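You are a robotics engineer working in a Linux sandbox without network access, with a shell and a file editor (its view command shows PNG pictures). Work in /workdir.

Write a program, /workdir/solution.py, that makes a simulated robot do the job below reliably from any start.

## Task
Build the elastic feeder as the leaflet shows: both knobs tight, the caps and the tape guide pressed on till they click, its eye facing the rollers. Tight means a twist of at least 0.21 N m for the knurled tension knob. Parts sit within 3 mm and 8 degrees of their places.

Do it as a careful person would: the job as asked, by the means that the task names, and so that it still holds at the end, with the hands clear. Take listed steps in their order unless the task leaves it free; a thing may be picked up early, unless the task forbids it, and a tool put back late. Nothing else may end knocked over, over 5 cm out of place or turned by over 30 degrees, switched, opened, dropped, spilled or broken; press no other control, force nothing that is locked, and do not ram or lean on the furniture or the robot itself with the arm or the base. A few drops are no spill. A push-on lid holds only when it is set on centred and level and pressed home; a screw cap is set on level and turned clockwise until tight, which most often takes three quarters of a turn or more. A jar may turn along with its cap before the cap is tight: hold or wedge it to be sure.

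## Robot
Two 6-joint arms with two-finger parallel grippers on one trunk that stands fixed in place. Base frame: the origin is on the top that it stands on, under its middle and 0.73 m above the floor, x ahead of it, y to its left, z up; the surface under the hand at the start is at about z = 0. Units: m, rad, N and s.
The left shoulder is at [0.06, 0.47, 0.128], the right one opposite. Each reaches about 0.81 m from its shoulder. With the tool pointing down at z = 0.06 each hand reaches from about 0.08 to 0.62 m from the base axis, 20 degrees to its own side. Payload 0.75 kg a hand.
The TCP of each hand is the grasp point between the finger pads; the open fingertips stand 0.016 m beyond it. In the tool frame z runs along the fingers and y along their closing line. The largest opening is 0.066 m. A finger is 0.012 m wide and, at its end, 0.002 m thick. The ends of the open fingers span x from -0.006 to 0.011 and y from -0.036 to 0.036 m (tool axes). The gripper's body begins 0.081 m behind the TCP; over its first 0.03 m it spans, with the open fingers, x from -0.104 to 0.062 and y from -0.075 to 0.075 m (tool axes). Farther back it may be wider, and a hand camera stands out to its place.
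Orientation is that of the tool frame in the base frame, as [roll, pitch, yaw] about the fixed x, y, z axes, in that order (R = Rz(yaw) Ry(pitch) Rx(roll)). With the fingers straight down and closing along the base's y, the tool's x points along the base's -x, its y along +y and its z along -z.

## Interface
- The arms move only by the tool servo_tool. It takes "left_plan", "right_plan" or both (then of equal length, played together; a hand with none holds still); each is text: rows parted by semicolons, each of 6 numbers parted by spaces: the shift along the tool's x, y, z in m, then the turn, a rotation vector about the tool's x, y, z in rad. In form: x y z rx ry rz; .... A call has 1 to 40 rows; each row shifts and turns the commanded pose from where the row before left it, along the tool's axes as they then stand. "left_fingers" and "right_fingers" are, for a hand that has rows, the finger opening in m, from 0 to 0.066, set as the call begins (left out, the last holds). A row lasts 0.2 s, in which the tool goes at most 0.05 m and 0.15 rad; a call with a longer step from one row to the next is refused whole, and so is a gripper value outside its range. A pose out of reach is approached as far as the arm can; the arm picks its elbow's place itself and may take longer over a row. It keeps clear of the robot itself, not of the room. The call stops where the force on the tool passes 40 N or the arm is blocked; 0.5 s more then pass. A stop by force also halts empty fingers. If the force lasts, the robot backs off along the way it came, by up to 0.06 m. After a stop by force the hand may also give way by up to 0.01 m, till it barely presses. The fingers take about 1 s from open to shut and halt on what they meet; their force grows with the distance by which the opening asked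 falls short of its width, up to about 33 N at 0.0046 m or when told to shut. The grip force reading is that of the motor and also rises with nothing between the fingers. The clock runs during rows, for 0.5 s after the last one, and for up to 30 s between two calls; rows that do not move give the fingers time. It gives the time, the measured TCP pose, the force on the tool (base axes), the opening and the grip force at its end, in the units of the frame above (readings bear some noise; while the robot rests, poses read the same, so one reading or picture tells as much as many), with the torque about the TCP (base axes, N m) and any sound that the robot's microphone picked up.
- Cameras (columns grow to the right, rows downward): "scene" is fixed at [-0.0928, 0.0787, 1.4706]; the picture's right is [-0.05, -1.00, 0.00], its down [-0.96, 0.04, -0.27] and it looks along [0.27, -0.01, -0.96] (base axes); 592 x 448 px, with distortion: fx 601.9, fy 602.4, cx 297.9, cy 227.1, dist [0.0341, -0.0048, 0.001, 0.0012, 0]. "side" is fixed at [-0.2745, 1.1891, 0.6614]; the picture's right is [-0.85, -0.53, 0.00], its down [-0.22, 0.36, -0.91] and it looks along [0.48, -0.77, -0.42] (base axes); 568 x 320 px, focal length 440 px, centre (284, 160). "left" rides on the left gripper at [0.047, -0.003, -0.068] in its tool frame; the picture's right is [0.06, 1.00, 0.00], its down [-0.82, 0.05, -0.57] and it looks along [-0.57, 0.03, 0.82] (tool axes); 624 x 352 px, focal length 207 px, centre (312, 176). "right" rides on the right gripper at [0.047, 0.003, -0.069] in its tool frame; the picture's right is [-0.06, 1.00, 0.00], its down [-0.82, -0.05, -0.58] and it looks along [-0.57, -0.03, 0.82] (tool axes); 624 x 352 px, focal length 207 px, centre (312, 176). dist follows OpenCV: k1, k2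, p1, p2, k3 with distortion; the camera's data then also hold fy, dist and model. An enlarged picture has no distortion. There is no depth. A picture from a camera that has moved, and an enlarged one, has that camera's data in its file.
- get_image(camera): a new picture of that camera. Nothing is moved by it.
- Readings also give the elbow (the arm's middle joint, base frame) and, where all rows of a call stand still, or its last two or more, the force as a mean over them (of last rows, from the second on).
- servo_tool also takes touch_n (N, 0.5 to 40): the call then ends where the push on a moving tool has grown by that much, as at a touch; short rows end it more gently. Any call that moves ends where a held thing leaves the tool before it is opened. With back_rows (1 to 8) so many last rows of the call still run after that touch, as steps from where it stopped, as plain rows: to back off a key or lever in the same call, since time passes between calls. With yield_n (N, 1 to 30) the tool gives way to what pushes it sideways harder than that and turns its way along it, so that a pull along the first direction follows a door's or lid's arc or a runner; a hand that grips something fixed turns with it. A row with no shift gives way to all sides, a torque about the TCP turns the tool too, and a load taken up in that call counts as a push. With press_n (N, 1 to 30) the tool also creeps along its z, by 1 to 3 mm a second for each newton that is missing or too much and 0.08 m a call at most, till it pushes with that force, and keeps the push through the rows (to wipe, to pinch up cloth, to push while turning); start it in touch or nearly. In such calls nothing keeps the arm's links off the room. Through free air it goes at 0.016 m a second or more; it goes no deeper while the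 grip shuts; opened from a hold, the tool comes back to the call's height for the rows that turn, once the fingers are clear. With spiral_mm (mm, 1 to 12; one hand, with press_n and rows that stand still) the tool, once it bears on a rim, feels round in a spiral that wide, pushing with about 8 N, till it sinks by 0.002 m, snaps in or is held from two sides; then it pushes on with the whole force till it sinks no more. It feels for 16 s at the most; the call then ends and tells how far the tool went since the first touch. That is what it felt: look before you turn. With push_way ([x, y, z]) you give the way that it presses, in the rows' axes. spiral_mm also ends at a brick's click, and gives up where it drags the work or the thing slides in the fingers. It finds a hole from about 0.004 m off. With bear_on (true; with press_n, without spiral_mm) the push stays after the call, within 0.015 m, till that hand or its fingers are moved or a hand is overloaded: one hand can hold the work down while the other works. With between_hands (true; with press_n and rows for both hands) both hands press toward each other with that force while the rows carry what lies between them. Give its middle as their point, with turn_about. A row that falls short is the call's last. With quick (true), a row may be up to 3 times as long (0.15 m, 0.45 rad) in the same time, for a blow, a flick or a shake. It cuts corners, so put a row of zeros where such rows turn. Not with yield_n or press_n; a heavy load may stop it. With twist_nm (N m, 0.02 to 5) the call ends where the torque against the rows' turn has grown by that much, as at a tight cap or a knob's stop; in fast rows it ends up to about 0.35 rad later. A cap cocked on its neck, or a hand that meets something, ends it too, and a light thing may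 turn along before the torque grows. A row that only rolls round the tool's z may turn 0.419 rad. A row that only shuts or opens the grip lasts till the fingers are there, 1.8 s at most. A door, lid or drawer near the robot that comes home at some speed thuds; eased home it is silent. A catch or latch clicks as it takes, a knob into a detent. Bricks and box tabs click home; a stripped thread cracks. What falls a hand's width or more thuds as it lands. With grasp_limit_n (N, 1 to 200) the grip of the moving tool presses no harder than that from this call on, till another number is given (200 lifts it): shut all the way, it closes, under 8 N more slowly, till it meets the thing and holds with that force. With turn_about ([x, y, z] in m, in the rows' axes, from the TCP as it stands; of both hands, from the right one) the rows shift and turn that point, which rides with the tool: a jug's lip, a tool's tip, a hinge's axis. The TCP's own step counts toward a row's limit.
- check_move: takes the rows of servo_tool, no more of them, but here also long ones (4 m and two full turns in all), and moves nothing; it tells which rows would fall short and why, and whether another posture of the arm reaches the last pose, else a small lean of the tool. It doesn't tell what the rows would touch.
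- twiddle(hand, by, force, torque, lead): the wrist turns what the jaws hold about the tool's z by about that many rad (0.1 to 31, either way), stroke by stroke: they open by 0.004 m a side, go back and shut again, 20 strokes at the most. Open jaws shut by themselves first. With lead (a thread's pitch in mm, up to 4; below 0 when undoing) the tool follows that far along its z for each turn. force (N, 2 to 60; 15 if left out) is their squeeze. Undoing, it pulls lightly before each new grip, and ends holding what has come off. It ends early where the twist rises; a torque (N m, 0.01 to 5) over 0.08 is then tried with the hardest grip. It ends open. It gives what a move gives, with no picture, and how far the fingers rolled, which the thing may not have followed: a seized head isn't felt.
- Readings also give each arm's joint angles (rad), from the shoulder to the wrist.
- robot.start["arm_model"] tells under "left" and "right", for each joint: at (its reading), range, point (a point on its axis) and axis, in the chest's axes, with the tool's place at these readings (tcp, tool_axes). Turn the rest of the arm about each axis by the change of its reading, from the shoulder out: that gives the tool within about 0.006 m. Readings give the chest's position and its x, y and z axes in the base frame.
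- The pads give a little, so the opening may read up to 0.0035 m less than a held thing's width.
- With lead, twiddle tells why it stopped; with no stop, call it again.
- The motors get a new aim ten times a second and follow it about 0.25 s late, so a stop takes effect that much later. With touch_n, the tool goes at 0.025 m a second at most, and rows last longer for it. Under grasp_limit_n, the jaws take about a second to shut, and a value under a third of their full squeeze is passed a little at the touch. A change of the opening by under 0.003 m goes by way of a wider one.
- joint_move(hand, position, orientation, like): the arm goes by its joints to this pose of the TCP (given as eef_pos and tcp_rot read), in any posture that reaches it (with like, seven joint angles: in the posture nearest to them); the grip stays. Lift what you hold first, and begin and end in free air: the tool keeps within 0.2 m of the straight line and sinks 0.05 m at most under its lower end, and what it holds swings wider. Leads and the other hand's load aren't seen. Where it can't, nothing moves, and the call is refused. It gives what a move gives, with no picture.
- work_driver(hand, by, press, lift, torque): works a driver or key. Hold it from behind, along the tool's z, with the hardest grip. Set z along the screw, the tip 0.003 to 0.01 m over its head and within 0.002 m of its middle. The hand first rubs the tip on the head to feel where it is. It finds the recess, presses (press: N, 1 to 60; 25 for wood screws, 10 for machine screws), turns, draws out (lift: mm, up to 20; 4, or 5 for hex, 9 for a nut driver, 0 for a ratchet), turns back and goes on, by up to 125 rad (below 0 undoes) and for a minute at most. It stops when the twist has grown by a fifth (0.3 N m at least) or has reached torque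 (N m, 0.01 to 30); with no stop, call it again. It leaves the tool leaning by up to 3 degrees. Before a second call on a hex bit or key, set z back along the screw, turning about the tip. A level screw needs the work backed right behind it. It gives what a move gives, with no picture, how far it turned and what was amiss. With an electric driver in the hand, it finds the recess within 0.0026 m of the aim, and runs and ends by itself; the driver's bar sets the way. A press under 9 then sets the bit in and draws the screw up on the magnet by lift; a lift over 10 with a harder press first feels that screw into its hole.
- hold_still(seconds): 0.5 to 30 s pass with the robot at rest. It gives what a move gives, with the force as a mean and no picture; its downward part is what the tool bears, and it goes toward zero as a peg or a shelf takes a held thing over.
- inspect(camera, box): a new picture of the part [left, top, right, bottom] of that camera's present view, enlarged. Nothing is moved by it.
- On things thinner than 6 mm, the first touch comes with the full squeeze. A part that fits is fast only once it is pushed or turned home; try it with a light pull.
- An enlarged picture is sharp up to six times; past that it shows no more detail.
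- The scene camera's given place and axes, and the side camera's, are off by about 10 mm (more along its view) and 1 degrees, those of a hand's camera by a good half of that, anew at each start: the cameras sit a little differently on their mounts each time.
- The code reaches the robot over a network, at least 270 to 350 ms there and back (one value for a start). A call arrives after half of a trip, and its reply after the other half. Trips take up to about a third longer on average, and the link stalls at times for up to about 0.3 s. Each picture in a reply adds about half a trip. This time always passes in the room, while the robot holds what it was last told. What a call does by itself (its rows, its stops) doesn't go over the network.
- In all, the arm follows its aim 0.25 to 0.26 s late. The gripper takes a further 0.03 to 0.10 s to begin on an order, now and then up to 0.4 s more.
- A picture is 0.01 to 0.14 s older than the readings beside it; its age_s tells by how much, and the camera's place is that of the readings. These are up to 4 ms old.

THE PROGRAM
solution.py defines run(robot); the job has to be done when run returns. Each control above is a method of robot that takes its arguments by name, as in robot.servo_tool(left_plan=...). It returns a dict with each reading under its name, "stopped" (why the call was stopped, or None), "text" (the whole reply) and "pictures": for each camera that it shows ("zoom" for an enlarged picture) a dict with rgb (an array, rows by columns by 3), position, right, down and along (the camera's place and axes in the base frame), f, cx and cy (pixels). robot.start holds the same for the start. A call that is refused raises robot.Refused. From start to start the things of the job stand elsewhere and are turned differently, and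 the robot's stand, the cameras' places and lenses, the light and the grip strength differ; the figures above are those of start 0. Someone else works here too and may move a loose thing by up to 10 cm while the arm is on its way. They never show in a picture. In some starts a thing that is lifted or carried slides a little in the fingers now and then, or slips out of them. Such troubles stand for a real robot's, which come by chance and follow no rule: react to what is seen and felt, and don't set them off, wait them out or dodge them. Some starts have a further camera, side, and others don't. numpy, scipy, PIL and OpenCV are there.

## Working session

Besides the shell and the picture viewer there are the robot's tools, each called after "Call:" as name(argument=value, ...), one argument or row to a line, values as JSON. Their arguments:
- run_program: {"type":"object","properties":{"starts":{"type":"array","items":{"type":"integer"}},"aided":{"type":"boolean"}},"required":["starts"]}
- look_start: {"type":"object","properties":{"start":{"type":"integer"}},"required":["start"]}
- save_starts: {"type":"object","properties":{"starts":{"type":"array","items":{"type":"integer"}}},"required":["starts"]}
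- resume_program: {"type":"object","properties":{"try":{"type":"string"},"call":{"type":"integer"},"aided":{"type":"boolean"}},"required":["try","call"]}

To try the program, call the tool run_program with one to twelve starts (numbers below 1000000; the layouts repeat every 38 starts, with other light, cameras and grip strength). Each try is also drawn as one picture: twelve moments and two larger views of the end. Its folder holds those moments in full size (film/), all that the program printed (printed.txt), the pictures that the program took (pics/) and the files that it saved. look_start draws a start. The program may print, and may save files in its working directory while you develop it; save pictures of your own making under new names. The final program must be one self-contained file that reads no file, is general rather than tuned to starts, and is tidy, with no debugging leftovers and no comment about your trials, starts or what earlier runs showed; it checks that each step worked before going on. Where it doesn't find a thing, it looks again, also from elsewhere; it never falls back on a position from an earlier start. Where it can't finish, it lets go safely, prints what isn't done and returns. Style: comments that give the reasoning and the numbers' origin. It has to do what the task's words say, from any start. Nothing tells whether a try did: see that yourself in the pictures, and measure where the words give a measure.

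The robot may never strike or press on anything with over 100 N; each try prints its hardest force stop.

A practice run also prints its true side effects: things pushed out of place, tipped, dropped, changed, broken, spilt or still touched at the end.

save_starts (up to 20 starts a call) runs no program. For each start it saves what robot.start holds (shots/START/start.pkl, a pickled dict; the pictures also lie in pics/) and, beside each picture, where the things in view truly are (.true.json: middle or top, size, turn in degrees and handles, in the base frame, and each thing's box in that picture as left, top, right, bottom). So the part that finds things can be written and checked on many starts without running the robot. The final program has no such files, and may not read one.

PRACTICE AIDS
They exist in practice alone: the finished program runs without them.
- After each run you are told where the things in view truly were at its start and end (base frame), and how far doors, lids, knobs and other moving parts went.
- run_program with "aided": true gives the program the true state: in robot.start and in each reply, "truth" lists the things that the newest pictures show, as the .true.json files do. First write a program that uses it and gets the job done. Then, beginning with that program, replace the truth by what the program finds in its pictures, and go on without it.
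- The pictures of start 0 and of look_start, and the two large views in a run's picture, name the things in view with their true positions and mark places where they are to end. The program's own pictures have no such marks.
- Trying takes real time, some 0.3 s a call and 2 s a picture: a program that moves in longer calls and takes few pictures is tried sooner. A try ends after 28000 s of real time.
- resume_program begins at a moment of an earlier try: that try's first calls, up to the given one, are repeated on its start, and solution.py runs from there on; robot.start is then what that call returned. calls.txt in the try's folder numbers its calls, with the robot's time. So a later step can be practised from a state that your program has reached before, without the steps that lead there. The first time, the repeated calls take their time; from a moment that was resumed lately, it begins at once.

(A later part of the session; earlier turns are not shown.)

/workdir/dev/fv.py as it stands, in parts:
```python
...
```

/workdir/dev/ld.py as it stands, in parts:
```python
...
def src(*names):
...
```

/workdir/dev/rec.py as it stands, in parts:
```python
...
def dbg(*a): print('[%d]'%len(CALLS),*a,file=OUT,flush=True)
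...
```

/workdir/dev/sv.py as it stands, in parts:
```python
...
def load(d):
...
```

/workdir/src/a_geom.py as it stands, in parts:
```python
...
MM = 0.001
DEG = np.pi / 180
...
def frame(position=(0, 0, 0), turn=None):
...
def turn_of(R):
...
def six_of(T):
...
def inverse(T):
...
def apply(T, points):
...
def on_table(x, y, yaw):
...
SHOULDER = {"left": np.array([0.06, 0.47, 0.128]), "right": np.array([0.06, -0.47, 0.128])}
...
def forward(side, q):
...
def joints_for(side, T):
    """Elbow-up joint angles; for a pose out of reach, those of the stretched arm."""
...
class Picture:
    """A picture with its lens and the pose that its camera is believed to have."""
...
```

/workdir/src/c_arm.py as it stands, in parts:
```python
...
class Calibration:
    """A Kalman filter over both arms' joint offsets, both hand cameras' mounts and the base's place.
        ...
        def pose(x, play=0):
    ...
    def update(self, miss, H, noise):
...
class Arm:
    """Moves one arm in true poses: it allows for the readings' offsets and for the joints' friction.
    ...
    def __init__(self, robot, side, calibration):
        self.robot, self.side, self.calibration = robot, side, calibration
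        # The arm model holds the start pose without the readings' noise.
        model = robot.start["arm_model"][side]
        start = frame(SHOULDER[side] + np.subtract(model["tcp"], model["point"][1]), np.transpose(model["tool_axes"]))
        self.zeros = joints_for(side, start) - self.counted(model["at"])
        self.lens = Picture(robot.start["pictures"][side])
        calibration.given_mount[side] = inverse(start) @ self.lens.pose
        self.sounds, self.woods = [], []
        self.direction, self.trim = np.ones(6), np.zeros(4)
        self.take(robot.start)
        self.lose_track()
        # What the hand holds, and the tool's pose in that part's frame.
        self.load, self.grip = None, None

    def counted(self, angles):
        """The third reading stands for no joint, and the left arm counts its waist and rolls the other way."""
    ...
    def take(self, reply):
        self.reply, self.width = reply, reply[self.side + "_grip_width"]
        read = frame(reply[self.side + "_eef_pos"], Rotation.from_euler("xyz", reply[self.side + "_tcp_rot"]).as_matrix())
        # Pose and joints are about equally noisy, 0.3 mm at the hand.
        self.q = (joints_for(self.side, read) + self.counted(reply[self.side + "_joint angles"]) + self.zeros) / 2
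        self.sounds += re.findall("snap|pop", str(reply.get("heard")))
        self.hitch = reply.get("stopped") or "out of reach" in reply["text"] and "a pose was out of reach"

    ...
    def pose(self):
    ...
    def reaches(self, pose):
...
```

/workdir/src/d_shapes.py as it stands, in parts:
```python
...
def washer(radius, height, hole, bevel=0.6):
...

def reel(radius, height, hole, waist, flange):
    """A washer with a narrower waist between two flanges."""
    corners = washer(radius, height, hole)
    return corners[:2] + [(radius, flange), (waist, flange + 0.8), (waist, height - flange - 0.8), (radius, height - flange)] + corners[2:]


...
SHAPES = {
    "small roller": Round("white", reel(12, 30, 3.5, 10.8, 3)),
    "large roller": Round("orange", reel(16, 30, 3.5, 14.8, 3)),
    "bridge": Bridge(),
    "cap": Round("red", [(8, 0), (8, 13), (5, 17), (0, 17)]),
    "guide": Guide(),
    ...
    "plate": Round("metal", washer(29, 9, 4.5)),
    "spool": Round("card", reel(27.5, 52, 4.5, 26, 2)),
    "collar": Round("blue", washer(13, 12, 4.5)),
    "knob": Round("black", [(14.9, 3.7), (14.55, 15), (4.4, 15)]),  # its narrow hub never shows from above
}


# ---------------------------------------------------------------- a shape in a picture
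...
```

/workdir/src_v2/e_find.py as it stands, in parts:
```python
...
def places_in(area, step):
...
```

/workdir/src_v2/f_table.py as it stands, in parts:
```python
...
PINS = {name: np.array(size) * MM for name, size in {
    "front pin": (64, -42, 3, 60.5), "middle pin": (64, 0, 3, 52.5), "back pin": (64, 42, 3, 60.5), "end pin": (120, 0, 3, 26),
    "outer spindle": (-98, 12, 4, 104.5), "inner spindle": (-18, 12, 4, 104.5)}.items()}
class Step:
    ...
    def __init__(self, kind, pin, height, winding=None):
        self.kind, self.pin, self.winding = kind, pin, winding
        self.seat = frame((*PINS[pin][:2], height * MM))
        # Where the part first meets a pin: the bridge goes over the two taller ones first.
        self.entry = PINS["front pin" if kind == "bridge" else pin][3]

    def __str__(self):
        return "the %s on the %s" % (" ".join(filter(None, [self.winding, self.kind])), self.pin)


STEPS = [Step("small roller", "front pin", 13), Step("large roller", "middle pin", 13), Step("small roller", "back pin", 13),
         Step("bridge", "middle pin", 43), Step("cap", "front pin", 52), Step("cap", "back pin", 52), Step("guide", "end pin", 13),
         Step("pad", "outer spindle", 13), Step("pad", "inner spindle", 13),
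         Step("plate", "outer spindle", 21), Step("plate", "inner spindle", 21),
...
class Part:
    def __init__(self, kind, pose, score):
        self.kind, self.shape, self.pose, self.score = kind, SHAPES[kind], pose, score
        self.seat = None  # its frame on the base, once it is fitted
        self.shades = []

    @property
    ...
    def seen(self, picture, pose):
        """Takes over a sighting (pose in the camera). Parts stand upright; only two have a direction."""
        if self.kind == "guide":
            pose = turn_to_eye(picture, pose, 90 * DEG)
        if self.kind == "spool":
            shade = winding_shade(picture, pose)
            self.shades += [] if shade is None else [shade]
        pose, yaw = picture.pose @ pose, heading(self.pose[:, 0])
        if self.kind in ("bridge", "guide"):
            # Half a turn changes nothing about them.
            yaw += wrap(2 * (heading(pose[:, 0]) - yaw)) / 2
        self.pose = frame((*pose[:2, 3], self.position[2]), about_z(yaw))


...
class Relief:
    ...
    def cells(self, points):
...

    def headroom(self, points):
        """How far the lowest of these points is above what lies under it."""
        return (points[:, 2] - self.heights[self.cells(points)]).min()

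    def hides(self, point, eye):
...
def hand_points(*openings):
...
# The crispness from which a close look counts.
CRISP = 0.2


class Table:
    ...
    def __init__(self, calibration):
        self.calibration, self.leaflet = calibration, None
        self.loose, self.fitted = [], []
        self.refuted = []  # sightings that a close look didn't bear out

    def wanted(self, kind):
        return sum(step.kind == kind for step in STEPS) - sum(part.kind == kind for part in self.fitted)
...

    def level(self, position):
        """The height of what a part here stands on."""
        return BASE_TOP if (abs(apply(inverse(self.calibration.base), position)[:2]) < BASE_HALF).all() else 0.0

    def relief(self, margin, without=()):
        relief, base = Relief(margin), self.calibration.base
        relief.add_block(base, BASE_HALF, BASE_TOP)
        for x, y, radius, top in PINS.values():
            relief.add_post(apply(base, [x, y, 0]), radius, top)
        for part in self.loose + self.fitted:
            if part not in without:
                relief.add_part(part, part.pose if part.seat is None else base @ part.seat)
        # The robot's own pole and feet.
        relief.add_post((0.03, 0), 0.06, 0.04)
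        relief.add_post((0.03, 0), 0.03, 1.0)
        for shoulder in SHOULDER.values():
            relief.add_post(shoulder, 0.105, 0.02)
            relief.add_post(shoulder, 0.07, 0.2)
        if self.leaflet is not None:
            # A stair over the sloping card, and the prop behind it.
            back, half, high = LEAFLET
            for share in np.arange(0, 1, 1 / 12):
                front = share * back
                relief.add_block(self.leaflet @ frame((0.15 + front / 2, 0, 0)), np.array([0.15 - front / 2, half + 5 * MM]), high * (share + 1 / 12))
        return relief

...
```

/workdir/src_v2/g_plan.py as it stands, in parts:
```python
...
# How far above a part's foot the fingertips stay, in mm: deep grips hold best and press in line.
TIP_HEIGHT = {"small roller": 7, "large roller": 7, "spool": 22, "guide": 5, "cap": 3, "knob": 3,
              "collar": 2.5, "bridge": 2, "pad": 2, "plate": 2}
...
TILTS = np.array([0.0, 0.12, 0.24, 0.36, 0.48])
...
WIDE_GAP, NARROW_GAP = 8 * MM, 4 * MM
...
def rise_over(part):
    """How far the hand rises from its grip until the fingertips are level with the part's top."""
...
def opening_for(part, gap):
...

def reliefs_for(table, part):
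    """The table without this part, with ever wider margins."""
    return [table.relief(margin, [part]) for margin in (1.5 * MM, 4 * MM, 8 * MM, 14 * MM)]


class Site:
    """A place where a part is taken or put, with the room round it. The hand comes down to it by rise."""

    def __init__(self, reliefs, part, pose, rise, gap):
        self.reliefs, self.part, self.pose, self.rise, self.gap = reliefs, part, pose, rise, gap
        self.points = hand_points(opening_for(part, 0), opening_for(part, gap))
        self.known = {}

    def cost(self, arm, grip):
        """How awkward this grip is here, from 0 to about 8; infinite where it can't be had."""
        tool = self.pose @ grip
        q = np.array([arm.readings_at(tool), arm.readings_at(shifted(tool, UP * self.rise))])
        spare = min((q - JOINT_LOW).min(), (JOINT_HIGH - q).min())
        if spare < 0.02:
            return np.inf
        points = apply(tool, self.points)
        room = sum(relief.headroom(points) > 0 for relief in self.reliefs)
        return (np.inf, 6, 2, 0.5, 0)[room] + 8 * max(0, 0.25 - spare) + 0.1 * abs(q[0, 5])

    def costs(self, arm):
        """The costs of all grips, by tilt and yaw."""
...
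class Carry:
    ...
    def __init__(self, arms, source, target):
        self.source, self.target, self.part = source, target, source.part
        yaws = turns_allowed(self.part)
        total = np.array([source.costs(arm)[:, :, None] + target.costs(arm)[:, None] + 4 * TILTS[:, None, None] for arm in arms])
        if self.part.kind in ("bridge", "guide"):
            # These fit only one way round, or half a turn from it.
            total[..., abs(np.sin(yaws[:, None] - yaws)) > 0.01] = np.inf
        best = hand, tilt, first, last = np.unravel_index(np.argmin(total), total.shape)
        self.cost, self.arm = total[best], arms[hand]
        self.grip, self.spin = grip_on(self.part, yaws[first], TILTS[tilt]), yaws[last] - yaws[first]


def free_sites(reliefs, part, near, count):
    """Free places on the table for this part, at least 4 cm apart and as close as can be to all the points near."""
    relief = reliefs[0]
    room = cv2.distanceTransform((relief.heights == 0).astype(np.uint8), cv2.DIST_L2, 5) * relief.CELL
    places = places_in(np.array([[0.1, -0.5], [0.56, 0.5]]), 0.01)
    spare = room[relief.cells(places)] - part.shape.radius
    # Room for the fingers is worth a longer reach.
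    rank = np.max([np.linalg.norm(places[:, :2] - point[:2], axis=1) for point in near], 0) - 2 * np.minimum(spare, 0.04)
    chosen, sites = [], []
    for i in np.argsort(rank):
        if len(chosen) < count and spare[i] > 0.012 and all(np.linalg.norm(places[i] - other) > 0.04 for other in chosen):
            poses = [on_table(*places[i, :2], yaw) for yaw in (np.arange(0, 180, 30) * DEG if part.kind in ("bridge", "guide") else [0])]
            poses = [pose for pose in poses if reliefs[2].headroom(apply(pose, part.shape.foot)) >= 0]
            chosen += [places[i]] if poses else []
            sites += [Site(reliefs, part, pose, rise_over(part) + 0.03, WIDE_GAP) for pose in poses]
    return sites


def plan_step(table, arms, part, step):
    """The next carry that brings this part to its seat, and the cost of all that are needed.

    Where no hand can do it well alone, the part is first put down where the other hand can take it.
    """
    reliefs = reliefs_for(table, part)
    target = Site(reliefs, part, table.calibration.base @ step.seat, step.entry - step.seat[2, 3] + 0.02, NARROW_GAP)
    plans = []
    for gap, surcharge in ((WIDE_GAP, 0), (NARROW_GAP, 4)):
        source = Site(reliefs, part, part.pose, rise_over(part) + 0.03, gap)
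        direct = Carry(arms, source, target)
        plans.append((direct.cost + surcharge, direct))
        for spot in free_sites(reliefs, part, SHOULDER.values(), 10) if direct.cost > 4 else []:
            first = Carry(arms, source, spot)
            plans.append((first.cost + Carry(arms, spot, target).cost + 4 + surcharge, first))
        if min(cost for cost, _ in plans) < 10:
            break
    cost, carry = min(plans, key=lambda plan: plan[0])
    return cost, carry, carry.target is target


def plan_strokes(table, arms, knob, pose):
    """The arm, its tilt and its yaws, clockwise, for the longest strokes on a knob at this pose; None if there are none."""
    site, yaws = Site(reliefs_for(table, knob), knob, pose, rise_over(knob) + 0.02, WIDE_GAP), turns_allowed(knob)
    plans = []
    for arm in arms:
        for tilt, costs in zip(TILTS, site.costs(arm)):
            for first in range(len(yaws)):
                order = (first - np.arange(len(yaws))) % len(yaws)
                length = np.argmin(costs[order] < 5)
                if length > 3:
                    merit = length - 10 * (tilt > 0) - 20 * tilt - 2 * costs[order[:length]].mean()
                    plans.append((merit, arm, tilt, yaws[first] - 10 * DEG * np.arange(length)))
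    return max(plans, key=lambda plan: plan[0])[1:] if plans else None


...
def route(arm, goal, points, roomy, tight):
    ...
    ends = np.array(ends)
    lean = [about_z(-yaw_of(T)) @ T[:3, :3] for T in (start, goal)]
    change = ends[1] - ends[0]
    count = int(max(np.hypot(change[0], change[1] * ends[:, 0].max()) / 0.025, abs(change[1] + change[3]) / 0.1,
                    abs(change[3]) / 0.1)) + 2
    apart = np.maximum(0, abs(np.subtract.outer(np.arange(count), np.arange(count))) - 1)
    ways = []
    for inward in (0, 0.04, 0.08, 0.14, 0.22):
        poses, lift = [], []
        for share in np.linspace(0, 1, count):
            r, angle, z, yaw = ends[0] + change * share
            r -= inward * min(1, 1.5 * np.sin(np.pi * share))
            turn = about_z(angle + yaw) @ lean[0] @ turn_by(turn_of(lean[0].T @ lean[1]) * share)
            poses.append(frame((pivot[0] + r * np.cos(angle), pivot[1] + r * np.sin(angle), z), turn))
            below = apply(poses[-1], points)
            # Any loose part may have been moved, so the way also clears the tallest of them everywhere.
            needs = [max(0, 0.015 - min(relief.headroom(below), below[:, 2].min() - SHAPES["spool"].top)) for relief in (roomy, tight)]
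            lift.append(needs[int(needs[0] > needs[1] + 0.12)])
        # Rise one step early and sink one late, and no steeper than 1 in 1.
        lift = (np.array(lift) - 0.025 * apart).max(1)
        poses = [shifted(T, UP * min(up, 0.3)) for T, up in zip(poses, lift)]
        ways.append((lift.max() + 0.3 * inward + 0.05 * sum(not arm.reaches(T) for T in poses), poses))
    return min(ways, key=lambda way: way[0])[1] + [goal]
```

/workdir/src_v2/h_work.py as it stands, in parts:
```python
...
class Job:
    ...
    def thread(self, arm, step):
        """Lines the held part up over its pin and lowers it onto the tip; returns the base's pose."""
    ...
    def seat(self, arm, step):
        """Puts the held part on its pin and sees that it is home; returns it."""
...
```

```bash
cd /workdir/dev; cat ld.py d11.py; cat d4.py | head -40; ls ../runs
```

```text
import sys,pickle,glob,os; sys.path.insert(0,'/workdir/dev'); sys.path.insert(0,'/workdir')
os.environ.setdefault("OPENBLAS_NUM_THREADS","1")
import numpy as np, cv2
cv2.setNumThreads(1)
import ctypes; _l=ctypes.CDLL("libc.so.6"); _l.mallopt(-3,1<<25); _l.mallopt(-1,1<<30)
from PIL import Image
from mont import mont
np.set_printoptions(precision=4,suppress=True,linewidth=200)
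def src(*names):
    g={}
    exec(''.join(open(f).read() for f in sorted(glob.glob('/workdir/src/*.py')) if not names or os.path.basename(f)[0] in names),g); return g
class Run:
    def __init__(s,d):
        s.d=d if os.path.isdir(d) else glob.glob('/workdir/runs/'+d)[0]; L=pickle.load(open(s.d+'/log.pkl','rb')); s.start,s.calls,s.keep=L['start'],L['calls'],L['keep']
        s.files={}
        fs=[f for f in sorted(glob.glob(s.d+'/pics/*.png'),key=lambda f:int(os.path.basename(f).split('_')[0])) if int(os.path.basename(f).split('_')[0])>0]
        idx=[i+1 for i,c in enumerate(s.calls) if isinstance(c[2],dict) and c[2].get('pictures')]
        fs=fs[len(fs)-len(idx):]
        s.files=dict(zip(idx,fs))
    def data(s,n):
        d=dict(list(s.calls[n-1][2]['pictures'].values())[0]); d['rgb']=np.array(Image.open(s.files[n]).convert('RGB')); return d
# replay measure -> see_load chains of run 014 with the new fit; ground truth: the part's miss once it is threaded
from fv import *
def chain_test(kinds,runs=('014_start0','014_start1','014_start4','014_start17')):
  for kind in kinds:
    sh=SHAPES[kind]; out=[]; jit=[]; sc=[]; zs=[]
    for d in runs:
        r=getrun(d); F=r.keep['fits']; grip=None; k=0; calls={int(l[1:l.index(']')]):l for l in open(r.d+'/dbg.txt') if 'offset' in l}
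        for i,f in enumerate(F):
            if f[1]!=kind: grip=None; continue
            p=picture(r,f[2]); tool=inverse(p.pose)@p.tool
            if f[0]=='table' and f[4]>.3:
                W=p.pose@f[3]; E=frame((*W[:2,3],world[2,3] if F[i-1][0]=='table' and F[i-1][1]==kind else 0),about_z(heading(W[:,0])))
                pose,s=fit_shape(p,sh,inverse(p.pose)@E,steps_of(span(2*MM,MM),span(2*MM,MM),0,0,0,0),[.02,.02,.8*MM,.002,.002,.2*(kind=='bridge')])
                W=p.pose@pose; world=frame(W[:3,3],about_z(heading(W[:,0]))); grip=None; k=0; zs.append(W[2,3]/MM)
            elif f[0]=='hand' and (k==0 and F[i-1][0]=='table' or grip is not None) and k<8:
                first=k==0; k+=1
                if first: grip=inverse(world)@p.tool
                pads=grip@frame((0,0,8*MM))
                spread=[1*MM,2*MM,.6*MM,.01,.015,.03*(kind=='bridge')] if first else [.4*MM,.4*MM,1*MM,.008,.015,.01*(kind=='bridge')]
                pose,s=fit_shape(p,sh,tool@inverse(grip),steps_of(span(2*MM,MM),span(2*MM,MM),span(2*MM,MM),0,span(3*DEG,3*DEG),0),spread,pads)
                old=inverse(grip); grip=inverse(pose)@tool; new=inverse(grip); sc.append(s)
                if not first: jit.append([*(new-old)[:3,3]/MM,*(new-old)[:2,2]/DEG])
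                else: g0=new; out.append([*(new-old)[:3,3]/MM])
                drift=(new-g0)[:3,3]/MM
                if VERB: print(d[9:],f[2],(new[:3,3]/MM).round(1),(new[:2,2]/DEG).round(1),'%.2f'%s)
    print(kind,'table z %.1f+-%.1f'%(np.mean(zs),np.std(zs)),'score %.2f min %.2f'%(np.mean(sc),np.min(sc)),'first',np.mean(out,0).round(1),np.std(out,0).round(1),'jitter75',np.percentile(np.abs(jit),75,axis=0).round(2),flush=True)
VERB=len(sys.argv)>1
chain_test(sys.argv[1:] or list(SHAPES))
from ld import *
G=src('a','b','c'); globals().update(G)
for d in ['014_start0','014_start4','014_start17']:
  L=pickle.load(open('/workdir/runs/%s/log.pkl'%d,'rb')); K=L['keep']; mv={m[0]:m for m in K['moves']}
  for side in ('left','right'):
    A=[];B=[];J=[];P=[]
    sg=np.array([-1,1,1,-1,1,-1]) if side=='left' else 1
    for n,m in mv.items():
        if m[1]==side and n+1 in K['pics'] and K['pics'][n+1][1]==side:
            plan=L['calls'][n-1][1][side+'_plan']; still=set(plan)<=set('0. ;-')
            j=np.delete(L['calls'][n-1][2][side+'_joint angles'],2)*sg
            (A if still else B).append((K['pics'][n+1][2]-j)*1e3)
            J.append((j-m[3])*1e3); P.append(six_of(inverse(forward(side,j))@forward(side,m[3]))*1e3)
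    f=lambda A:(np.median(A,0).round(1),(np.subtract(*np.percentile(A,[84,16],axis=0))/2).round(1))
    print(d,side,'pic-joints still',*f(A),'| moved',*f(B),'\n    joints-IK',*f(J),'pose',*f(P))
am=L['start']['arm_model']; print(am['left']); print(am['right']['tcp'] if 'tcp' in am['right'] else '')
001_start0
003_start0
004_start0
004_start1
004_start8
005_start0
005_start8
006_start0
007_start0
008_start0
009_start0
010_start0
011_start0
012_start0
012_start1
012_start11
012_start15
012_start17
012_start2
012_start3
012_start4
012_start5
012_start6
012_start8
012_start9
013_start1
013_start17
013_start4
014_start0
014_start1
014_start17
014_start4
015_start0
016_start0
```

```bash
cd /workdir/dev; time python d11.py
```

```text
small roller table z 0.3+-0.6 score 0.68 min 0.57 first [ 0.2 -0.3  0.2] [0.2 0.7 0.4] jitter75 [0.06 0.04 0.08 0.08 0.05]
large roller table z 0.4+-0.9 score 0.74 min 0.66 first [0.  0.6 0.2] [0.1 0.7 0.4] jitter75 [0.05 0.03 0.16 0.05 0.04]
bridge table z 0.3+-0.3 score 0.86 min 0.82 first [ 0.3  0.3 -0.2] [0.3 0.9 0.2] jitter75 [0.13 0.05 0.17 0.11 0.01]
cap table z 0.1+-0.4 score 0.72 min 0.67 first [ 0.1 -0.8  0.1] [0.2 0.7 0.2] jitter75 [0.08 0.05 0.18 0.16 0.1 ]
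guide table z 0.3+-0.2 score 0.54 min 0.50 first [ 0.2 -0.3 -0.1] [0.5 1.1 0.6] jitter75 [0.15 0.14 0.3  0.28 0.12]
pad table z 0.7+-0.7 score 0.70 min 0.64 first [ 0.2  0.1 -0. ] [0.1 0.5 0.2] jitter75 [0.06 0.04 0.15 0.16 0.05]
plate table z 0.3+-0.8 score 0.72 min 0.25 first [0.  0.1 0. ] [0.3 0.7 0.2] jitter75 [0.05 0.06 0.17 0.19 0.06]
spool table z 2.1+-1.0 score 0.75 min 0.63 first [ 0.2 -0.5  0.5] [0.3 0.9 0.2] jitter75 [0.06 0.04 0.06 0.07 0.08]
collar table z 0.6+-0.5 score 0.68 min 0.63 first [0.1 0.7 0.1] [0.2 1.  0.2] jitter75 [0.07 0.05 0.16 0.2  0.06]
knob table z 0.1+-0.7 score 0.64 min 0.49 first [-0.1 -0.9  0.3] [0.2 1.8 0.2] jitter75 [0.19 0.09 0.38 0.17 0.09]
real	2m19.949s
user	2m7.453s
sys	0m2.004s
```

```bash
cd /workdir/dev; cat > d12.py <<'E'
from ld import *
G=src('a','b','c'); globals().update(G)
class R: pass
for d in ['014_start0','014_start4','014_start17']:
  L=pickle.load(open('/workdir/runs/%s/log.pkl'%d,'rb')); K=L['keep']
  r=R(); r.start=L['start']
  for p in r.start['pictures'].values(): p['rgb']=np.zeros((352,624,3))
  cal=Calibration()
  for side in SHOULDER:
    a=Arm(r,side,cal); print(d,side,'zeros',a.zeros*1e3,'mount',(cal.given_mount[side][:3,3]*1e3).round(2),'vs old',(six_of(inverse(K['cal'][2][side])@cal.given_mount[side])*1e3).round(1))
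    D=[]
    for i,c in enumerate(L['calls'][:-1]):
        n=L['calls'][i+1]
        if c[0]=='servo_tool' and side+'_plan' in c[1] and n[0] in('get_image','inspect') and n[1]['camera']==side and set(c[1][side+'_plan'])<=set('0. ;-'):
            a.take(c[2]); p=dict(list(n[2]['pictures'].values())[0]); p['rgb']=np.zeros((3,3,3)); P=Picture(p)
            D.append(joints_for(side,P.pose@inverse(cal.given_mount[side]))-a.q)
    print('   pic-q',(np.median(D,0)*1e3).round(2),(np.std(D,0)*1e3).round(2),len(D))
E
python d12.py
```

```text
014_start0 left zeros [-0.2879 -1.8392  2.4185  0.608  -1.0569 -0.9154] mount [ 47.26  -2.35 -68.47] vs old [-0.1 -0.   0.  -0.3  0.8 -1.4]
   pic-q [-1.68 -0.25  0.31 -0.09 -0.72 -1.75] [0.64 1.22 2.51 0.89 1.76 1.02] 15
014_start0 right zeros [ 0.3141 -1.8999  2.4298 -0.7399 -1.0132  0.7852] mount [ 46.68   2.84 -67.83] vs old [ 0.3  0.2  0.1  0.4  0.5 -0.1]
   pic-q [-0.5  -0.5   0.81  0.33  0.36 -0.38] [1.02 0.77 0.88 0.62 0.79 1.45] 20
014_start4 left zeros [-0.19   -1.8883  2.3776  0.6626 -1.0852 -0.6921] mount [ 47.27  -2.95 -68.51] vs old [ 0.2 -0.1 -0.   0.2  0.6 -0.5]
   pic-q [-0.18  0.27 -0.32 -0.61  0.01  0.24] [0.51 0.7  0.86 0.55 0.73 0.71] 23
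014_start4 right zeros [ 0.0494 -1.7397  2.177  -0.6592 -0.799   0.6315] mount [ 46.9    3.04 -67.86] vs old [-0.1 -0.1  0.1 -1.  -0.2 -0.8]
   pic-q [-0.99  0.28  0.04  0.17 -0.15 -0.28] [0.51 0.99 1.84 0.86 0.78 1.01] 11
014_start17 left zeros [-0.0534 -3.5986  5.5078  0.688  -2.3805 -0.5436] mount [ 47.35  -2.46 -68.42] vs old [-0.2 -0.1  0.   0.4  0.2 -1. ]
   pic-q [-1.75  0.64 -2.29  0.14  1.19 -1.58] [0.61 0.81 1.09 0.75 0.53 0.99] 18
014_start17 right zeros [ 0.1384 -1.6705  2.4268 -0.5578 -0.9755  0.842 ] mount [ 46.82   3.04 -67.63] vs old [ 0.2  0.2 -0.2  0.7  0.6 -0.6]
   pic-q [-0.62 -0.36  1.04  0.   -0.34 -0.37] [0.58 0.78 1.21 0.84 0.94 0.87] 21
```

```bash
cd /workdir/dev; cat > d13.py <<'E'
from ld import *
for d in ['014_start0','014_start17']:
  L=pickle.load(open('/workdir/runs/%s/log.pkl'%d,'rb')); s=L['start']
  print(s['arm_model']['left']); print(s['left_joint angles'],s['left_eef_pos'],s['pictures']['left']['position'])
print([ (c[0],list(c[2].keys())) for c in L['calls'] if c[0]=='inspect'][3])
print([ c[2]['text'] for c in L['calls'] if c[0]=='get_image'][3])
E
python d13.py
```

```text
{'at': [1.0479, 0.27105, 0.0, 1.00618, 0.00087, 1.87501, 1.04632], 'range': [[-3.05433, 3.05433], [-1.81514, 1.22173], [0.0, 0.0], [0.03491, 3.10669], [-3.05433, 3.05433], [-1.8326, 2.19911], [-3.05433, 3.05433]], 'point': [[0.06, 0.47, -0.048], [0.06, 0.47, 0.0], [0.06, 0.47, 0.0], [0.1288, 0.3507, 0.2731], [0.2244, 0.1848, 0.331], [0.2722, 0.1019, 0.3599], [0.2715, 0.1028, 0.2552]], 'axis': [[0.0, 0.0, -1.0], [0.8664, 0.4994, 0.0], [0.0, 0.0, 0.0], [0.8664, 0.4994, 0.0], [-0.478, 0.8293, -0.2894], [0.8665, 0.4992, -0.0009], [0.0061, -0.0088, 0.9999]], 'slides': [False, False, False, False, False, False, False], 'tcp': [0.271, 0.1036, 0.1602], 'tool_axes': [[-1.0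, 0.001, 0.0053], [0.0011, 1.0, 0.0087], [-0.0053, 0.0087, -0.9999]]}
[1.047, 0.271, 0.0, 1.005, 0.002, 1.874, 1.047] [0.271, 0.1036, 0.2882] [0.2241 0.1007 0.3569]
{'at': [0.95819, 0.69708, 0.0, 0.41277, -0.00035, 2.045, 0.95679], 'range': [[-3.05433, 3.05433], [-1.81514, 1.22173], [0.0, 0.0], [0.03491, 3.10669], [-3.05433, 3.05433], [-1.8326, 2.19911], [-3.05433, 3.05433]], 'point': [[0.06, 0.47, -0.048], [0.06, 0.47, 0.0], [0.06, 0.47, 0.0], [0.197, 0.2751, 0.1918], [0.3, 0.1285, 0.2808], [0.3515, 0.0553, 0.3253], [0.3507, 0.0564, 0.2205]], 'axis': [[0.0, 0.0, -1.0], [0.8181, 0.575, 0.0], [0.0, 0.0, 0.0], [0.8181, 0.575, 0.0], [-0.515, 0.7327, -0.4448], [0.8181, 0.5751, 0.0003], [0.0074, -0.011, 0.9999]], 'slides': [False, False, False, False, False, False, False], 'tcp': [0.3501, 0.0575, 0.1256], 'tool_axes': [[-1.0, 0.0004, 0.0066], [0.0004, 0.9999, 0.011], [-0.0066, 0.011, -0.9999]]}
[0.958, 0.696, 0.0, 0.412, 0.0, 2.046, 0.956] [0.35, 0.0573, 0.2535] [0.3032 0.0543 0.3223]
('inspect', ['stopped', 'text', '2.60 times; it has an f, cx and cy of its own', 'pictures'])
taken
```

```bash
cd /workdir; python - <<'E'
import re
def sub(f,a,b,n=1):
    s=open(f).read(); assert s.count(a)>=1,(f,a); assert n!=1 or s.count(a)==1,(f,a,s.count(a)); open(f,'w').write(s.replace(a,b))
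f='src/c_arm.py'
sub(f,'''        # The arm model holds the start pose without the readings' noise.
        model = robot.start["arm_model"][side]
        start = frame(SHOULDER[side] + np.subtract(model["tcp"], model["point"][1]), np.transpose(model["tool_axes"]))
        self.zeros = joints_for(side, start) - self.counted(model["at"])
        self.lens = Picture(robot.start["pictures"][side])
        calibration.given_mount[side] = inverse(start) @ self.lens.pose
''','''        self.lens = Picture(robot.get_image(camera=side)["pictures"][side])
        start = forward(side, self.counted(robot.start["arm_model"][side]["at"]))
        calibration.given_mount[side] = inverse(start) @ self.lens.pose
        #D dbg('mount', side, (calibration.given_mount[side][:3, 3] / MM).round(2), (apply(inverse(start), robot.start["pictures"][side]["position"]) / MM).round(2))
''')
sub(f,'''self.counted(reply[self.side + "_joint angles"]) + self.zeros) / 2''','''self.counted(reply[self.side + "_joint angles"])) / 2''')
f='src/f_table.py'
sub(f,'CRISP = 0.2\n','CRISP = 0.33\n')
sub(f,'''        self.refuted = []  # sightings that a close look didn't bear out
''','''        self.refuted = []  # sightings that a close look didn't bear out
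        self.mishaps = []  # tool poses at which the present step has gone wrong
''')
sub(f,'''        self.seat = None  # its frame on the base, once it is fitted
        self.shades = []
''','''        self.step = None  # set from the moment that it heads for its pin
        self.shades = []
        self.crispness = 0.0  # of the last look at it in the hand
        self.silent_presses = 0
''')
sub(f,'''part.pose if part.seat is None else base @ part.seat)''','''part.pose if part.step is None else base @ part.step.seat)''')
sub(f,'''        self.entry = PINS["front pin" if kind == "bridge" else pin][3]
''','''        self.entry = PINS["front pin" if kind == "bridge" else pin][3]
        # Where its foot comes to rest: a knob sinks only 3.2 mm, to the start of its thread.
        self.rest = self.entry - 3.2 * MM if kind == "knob" else height * MM
        self.clicks = kind in ("cap", "guide")

    def at(self, height):
        """The frame, on the base, of the part on its pin at this height."""
        return frame((*self.seat[:2, 3], height))
''')
sub(f,'''    def headroom(self, points):
        """How far the lowest of these points is above what lies under it."""
        return (points[:, 2] - self.heights[self.cells(points)]).min()
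''','''    def gaps(self, points):
        return points[:, 2] - self.heights[self.cells(points)]

    def headroom(self, points):
        """How far the lowest of these points is above what lies under it."""
        return self.gaps(points).min()
''')
sub(f,'''    def level(self, position):''','''    def assign(self, part, step):
        """Counts a part as fitted in this step or, with no step, as not fitted after all."""
        part.step = step
        self.fitted = [other for other in self.fitted if other is not part] + ([part] if step else [])

    def level(self, position):''')
f='src/g_plan.py'
sub(f,'"guide": 5, "cap": 3,','"guide": 8, "cap": 4.5,')
sub(f,'''def reliefs_for(table, part):
    """The table without this part, with ever wider margins."""
    return [table.relief(margin, [part]) for margin in (1.5 * MM, 4 * MM, 8 * MM, 14 * MM)]


class Site:
    """A place where a part is taken or put, with the room round it. The hand comes down to it by rise."""

    def __init__(self, reliefs, part, pose, rise, gap):
        self.reliefs, self.part, self.pose, self.rise, self.gap = reliefs, part, pose, rise, gap
        self.points = hand_points(opening_for(part, 0), opening_for(part, gap))
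''','''class Surroundings:
    """The table as it is for one part: all else on it, with ever wider margins."""

    def __init__(self, table, part):
        self.part, self.mishaps, self.base = part, table.mishaps, table.calibration.base
        self.reliefs = [table.relief(margin, [part]) for margin in (1.5 * MM, 4 * MM, 8 * MM, 14 * MM)]

    def site(self, pose, gap=WIDE_GAP):
        return Site(self, pose, rise_over(self.part) + 0.03, gap)

    def pin_site(self, step):
        return Site(self, self.base @ step.at(step.rest), step.entry - step.rest + 0.02, NARROW_GAP)

    def free_sites(self, near, count=10):
        """Free places on the table, at least 4 cm apart and as close as can be to all the points near."""
        relief, shape = self.reliefs[0], self.part.shape
        room = cv2.distanceTransform((relief.heights == 0).astype(np.uint8), cv2.DIST_L2, 5) * relief.CELL
        places = places_in(np.array([[0.1, -0.5], [0.56, 0.5]]), 0.01)
        # Close to its shoulder an arm has to fold up too far.
        places = places[np.min([np.linalg.norm((places - shoulder)[:, :2], axis=1) for shoulder in SHOULDER.values()], 0) > 0.26]
        spare = room[relief.cells(places)] - shape.radius
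        # Room for the fingers is worth a longer reach.
        rank = np.max([np.linalg.norm(places[:, :2] - point[:2], axis=1) for point in near], 0) - 2 * np.minimum(spare, 0.04)
        chosen, sites = [], []
        for i in np.argsort(rank):
            if len(chosen) < count and spare[i] > 0.012 and all(np.linalg.norm(places[i] - other) > 0.04 for other in chosen):
                poses = [on_table(*places[i, :2], yaw) for yaw in (np.arange(0, 180, 30) * DEG if self.part.kind in ORIENTED else [0])]
                poses = [pose for pose in poses if self.reliefs[2].headroom(apply(pose, shape.foot)) >= 0]
                chosen += [places[i]] if poses else []
                sites += [self.site(pose) for pose in poses]
        return sites


class Site:
    """A place where a part is taken or put, with the room round it. The hand comes down to it by rise."""

    def __init__(self, surroundings, pose, rise, gap):
        self.surroundings, self.part, self.pose, self.rise, self.gap = surroundings, surroundings.part, pose, rise, gap
        self.points = hand_points(opening_for(self.part, 0), opening_for(self.part, gap))
''')
sub(f,'''        room = sum(relief.headroom(points) > 0 for relief in self.reliefs)
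        return (np.inf, 6, 2, 0.5, 0)[room] + 8 * max(0, 0.25 - spare) + 0.1 * abs(q[0, 5])
''','''        room = sum(relief.headroom(points) > 0 for relief in self.surroundings.reliefs)
        # What has gone wrong from one side is better tried from another.
        mishaps = sum(np.linalg.norm((tool - other)[:2, 3]) < 0.03 and np.linalg.norm(turn_of(inverse(tool) @ other)) < 0.4
                      for other in self.surroundings.mishaps)
        return (np.inf, 6, 2, 0.5, 0)[room] + 8 * max(0, 0.25 - spare) + 6 * max(0, q[0, 2] - 2.5) + 0.1 * abs(q[0, 5]) + 2 * mishaps
''')
sub(f,'''        total = np.array([source.costs(arm)[:, :, None] + target.costs(arm)[:, None] + 4 * TILTS[:, None, None] for arm in arms])
        if self.part.kind in ("bridge", "guide"):
''','''        # A knob's knurled rim holds poorly in leaning fingers.
        leaning = (14 if self.part.kind == "knob" else 4) * TILTS[:, None, None]
        total = np.array([source.costs(arm)[:, :, None] + target.costs(arm)[:, None] + leaning for arm in arms])
        if self.part.kind in ORIENTED:
''')
s=open(f).read()
a=s.index('def free_sites(reliefs, part, near, count)'); b=s.index('def plan_step')
s=s[:a]+s[b:]; open(f,'w').write(s)
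sub(f,'''    reliefs = reliefs_for(table, part)
    target = Site(reliefs, part, table.calibration.base @ step.seat, step.entry - step.seat[2, 3] + 0.02, NARROW_GAP)
    plans = []
''','''    surroundings, plans = Surroundings(table, part), []
    target = surroundings.pin_site(step)
''')
sub(f,'source = Site(reliefs, part, part.pose, rise_over(part) + 0.03, gap)','source = surroundings.site(part.pose, gap)')
sub(f,'free_sites(reliefs, part, SHOULDER.values(), 10)','surroundings.free_sites(SHOULDER.values())')
sub(f,'Site(reliefs_for(table, knob), knob, pose, rise_over(knob) + 0.02, WIDE_GAP)','Site(Surroundings(table, knob), pose, rise_over(knob) + 0.02, WIDE_GAP)')
sub(f,'''        poses, lift = [], []
''','''        poses, lift, blocked = [], [], 0
''')
sub(f,'''            # Any loose part may have been moved, so the way also clears the tallest of them everywhere.
            needs = [max(0, 0.015 - min(relief.headroom(below), below[:, 2].min() - SHAPES["spool"].top)) for relief in (roomy, tight)]
            lift.append(needs[int(needs[0] > needs[1] + 0.12)])
''','''            # Any loose part may have been moved, so the way also clears the tallest of them everywhere.
            gaps = [np.minimum(relief.gaps(below), below[:, 2] - SHAPES["spool"].top) for relief in (roomy, tight)]
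            # No lift clears the robot's pole: such a way only counts as a bad one.
            blocked += sum(gap.min() < -0.4 for gap in gaps)
            needs = [0.015 - gap[gap > -0.4].min(initial=0.015) for gap in gaps]
            lift.append(needs[int(needs[0] > needs[1] + 0.12)])
''')
sub(f,"ways.append((lift.max() + 0.3 * inward + 0.05 * sum(not arm.reaches(T) for T in poses), poses))","ways.append((lift.max() + 0.3 * inward + 0.2 * blocked + 0.05 * sum(not arm.reaches(T) for T in poses), poses))")
sub(f,"return min(ways, key=lambda way: way[0])[1] + [goal]","return min(ways, key=lambda way: way[0])[1]")
sub('src/f_table.py','''        if self.kind in ("bridge", "guide"):''','''        if self.kind in ORIENTED:''')
sub('src/d_shapes.py','''  # its narrow hub never shows from above
}
''','''  # its narrow hub never shows from above
}
ORIENTED = ("bridge", "guide")  # all other parts are the same however they are turned
''')
E
python - <<'E'
import json,glob
t=json.load(open(glob.glob('/workdir/shots/0/*scene*.true.json')[0] if glob.glob('/workdir/shots/0/*scene*.true.json') else glob.glob('/workdir/shots/0/**/*.true.json',recursive=True)[0]))
for x in (t if isinstance(t,list) else t.get('things',t)): print({k:v for k,v in x.items() if k in('name','size')})
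E
cd dev; sed -i 's/reel(27.5, 52/reel(28, 52/' ../src/d_shapes.py; python d11.py spool | tail -1; grep -n "twist\|stopped" ../runs/011_start0/dbg.txt | tail -8 | cut -c1-200
```

```text
{'name': 'feeder base', 'size': [0.28, 0.13, 0.104]}
{'name': 'brake pad', 'size': [0.032, 0.032, 0.008]}
{'name': 'spool plate', 'size': [0.058, 0.058, 0.009]}
{'name': 'black elastic spool', 'size': [0.055, 0.055, 0.052]}
{'name': 'spool collar', 'size': [0.026, 0.026, 0.012]}
{'name': 'brake pad', 'size': [0.032, 0.032, 0.008]}
{'name': 'spool plate', 'size': [0.058, 0.058, 0.009]}
{'name': 'white elastic spool', 'size': [0.055, 0.055, 0.052]}
{'name': 'spool collar', 'size': [0.026, 0.026, 0.012]}
{'name': 'small roller', 'size': [0.024, 0.024, 0.03]}
{'name': 'large roller', 'size': [0.032, 0.032, 0.03]}
{'name': 'small roller', 'size': [0.024, 0.024, 0.03]}
{'name': 'roller bridge', 'size': [0.022, 0.112, 0.009]}
{'name': 'knurled tension knob', 'size': [0.03, 0.03, 0.015]}
{'name': 'knurled tension knob', 'size': [0.03, 0.03, 0.015]}
{'name': 'pin cap', 'size': [0.016, 0.016, 0.017]}
spool table z 0.7+-0.7 score 0.72 min 0.61 first [ 0.1 -0.5  0. ] [0.3 0.9 0.3] jitter75 [0.05 0.08 0.06 0.08 0.08]
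80:[181] 6 lag 0.0000 q 1.94 0.01 [0.9, -0.1, 0.4] 0.0  stopped in row 8 (left hand): the held thing left the tool; the commanded pose is now the measured one [(-63.0, 0.088, 0), (22.0, 0.101, 0)] [-1
```

```bash
cd /workdir/dev; python - <<'E'
f='/workdir/src/d_shapes.py'; s=open(f).read()
s=s.replace('def reel(radius, height, hole, waist, flange):','def reel(radius, height, hole, waist, flange, bevel=0.6):').replace('corners = washer(radius, height, hole)\n','corners = washer(radius, height, hole, bevel)\n').replace('reel(28, 52, 4.5, 26, 2)','reel(27.5, 52, 4.5, 26, 2, 0.2)')
open(f,'w').write(s)
E
python d11.py spool | tail -1; sed -n 60,100p ../runs/011_start0/dbg.txt | cut -c1-220
```

```text
spool table z 1.6+-0.9 score 0.79 min 0.65 first [-0.  -0.5  0.5] [0.4 0.9 0.2] jitter75 [0.09 0.05 0.08 0.11 0.08]
[139] 4 lag 0.0006 q 1.95 0.05 [0.8, -2.4, 2.1] 0.0279   [(-64.0, 0.088, 0), (150.0, 0.103, 0)] [-98.3  11.5 104.1]
[141] 4 lag 0.0033 q 2.59 0.0 [-0.1, -1.3, 0.2] 0.0279   [(-64.0, 0.088, 0), (113.0, 0.103, 0)] [-98.4  11.4 104. ]
[143] back lag -0.0053 q -2.60 -0.04 [0.5, -0.5, -0.1] 0.0439   [(-64.0, 0.088, 0), (113.0, 0.103, 0)] [-99.2  12.  103.9]
[146] shut lag -0.0062 q -2.60 0.01 [0.2, -1.1, 2.7] 0.028   [(-64.0, 0.088, 0), (113.0, 0.103, 0)] [-98.9  11.6 103.8]
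[148] 5 lag 0.0093 q -1.96 0.03 [1.1, -2.1, -0.5] 0.028   [(-64.0, 0.088, 0), (77.0, 0.103, 0)] [-98.8  11.8 103.6]
[150] 5 lag 0.0036 q -1.31 0.06 [-0.3, -0.8, -0.4] 0.028   [(-64.0, 0.088, 0), (39.0, 0.103, 0)] [-98.6  12.1 103.5]
[152] 5 lag 0.0084 q -0.66 0.04 [1.8, -3.7, 1.9] 0.028   [(-64.0, 0.088, 0), (2.0, 0.102, 0)] [-98.3  12.1 103.4]
[154] 5 lag 0.0079 q -0.01 0.0 [-0.1, -2.5, -0.8] 0.028   [(-64.0, 0.088, 0), (-35.0, 0.102, 0)] [-98.1  11.9 103.3]
[156] 5 lag 0.0057 q 0.64 0.02 [1.2, -2.9, 0.5] 0.028   [(-64.0, 0.088, 0), (-73.0, 0.102, 0)] [-98.   11.7 103.2]
[158] 5 lag 0.0111 q 1.28 0.03 [1.2, -1.5, 0.4] 0.028   [(-64.0, 0.088, 0), (-110.0, 0.102, 0)] [-98.   11.5 103.1]
[160] 5 lag 0.0069 q 1.94 0.02 [-2.1, 0.0, 0.4] 0.028   [(-64.0, 0.088, 0), (-147.0, 0.102, 0)] [-98.3  11.3 102.9]
[162] 5 lag -0.0002 q 2.60 0.05 [-0.5, -1.2, 1.4] 0.028   [(-64.0, 0.088, 0), (175.0, 0.102, 0)] [-98.6  11.4 102.8]
[164] back lag -0.0091 q -2.59 -0.04 [-0.8, 1.7, -0.1] 0.0438   [(-64.0, 0.088, 0), (175.0, 0.102, 0)] [-99.3  11.5 102.5]
[167] shut lag -0.0039 q -2.60 0.05 [-0.1, -1.8, -0.2] 0.0278   [(-64.0, 0.088, 0), (175.0, 0.102, 0)] [-99.1  11.8 101.8]
[169] 6 lag 0.0063 q -1.96 0.06 [0.7, -1.1, -0.4] 0.0278   [(-64.0, 0.088, 0), (138.0, 0.102, 0)] [-99.   12.1 101.7]
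[171] 6 lag 0.0035 q -1.31 0.07 [1.6, -2.9, 0.0] 0.0278   [(-64.0, 0.088, 0), (101.0, 0.102, 0)] [-98.7  12.3 101.6]
[173] 6 lag 0.0162 q -0.67 0.17 [0.5, -1.7, 0.5] 0.028   [(-64.0, 0.088, 0), (64.0, 0.101, 0)] [-98.4  12.2 101.6]
[175] 6 lag 0.0382 q -0.04 0.56 [-1.8, 1.2, 0.4] 0.0284   [(-64.0, 0.088, 0), (34.0, 0.101, 0)] [-99.1  11.2 101.7]
[177] 6 lag 0.0410 q 0.60 0.58 [-3.2, 3.8, 2.2] 0.0282   [(-64.0, 0.088, 0), (33.0, 0.101, 0)] [-102.4   11.3  101.5]
[179] 6 lag 0.0016 q 1.29 0.01 [3.2, 5.9, 3.0] 0.0249   [(-64.0, 0.088, 0), (20.0, 0.101, 0)] [-106.8   17.7  101.4]
[181] 6 lag 0.0000 q 1.94 0.01 [0.9, -0.1, 0.4] 0.0  stopped in row 8 (left hand): the held thing left the tool; the commanded pose is now the measured one [(-63.0, 0.088, 0), (22.0, 0.101, 0)] [-107.5   26.2  103.3]
[181] real 514 cpu 4
```

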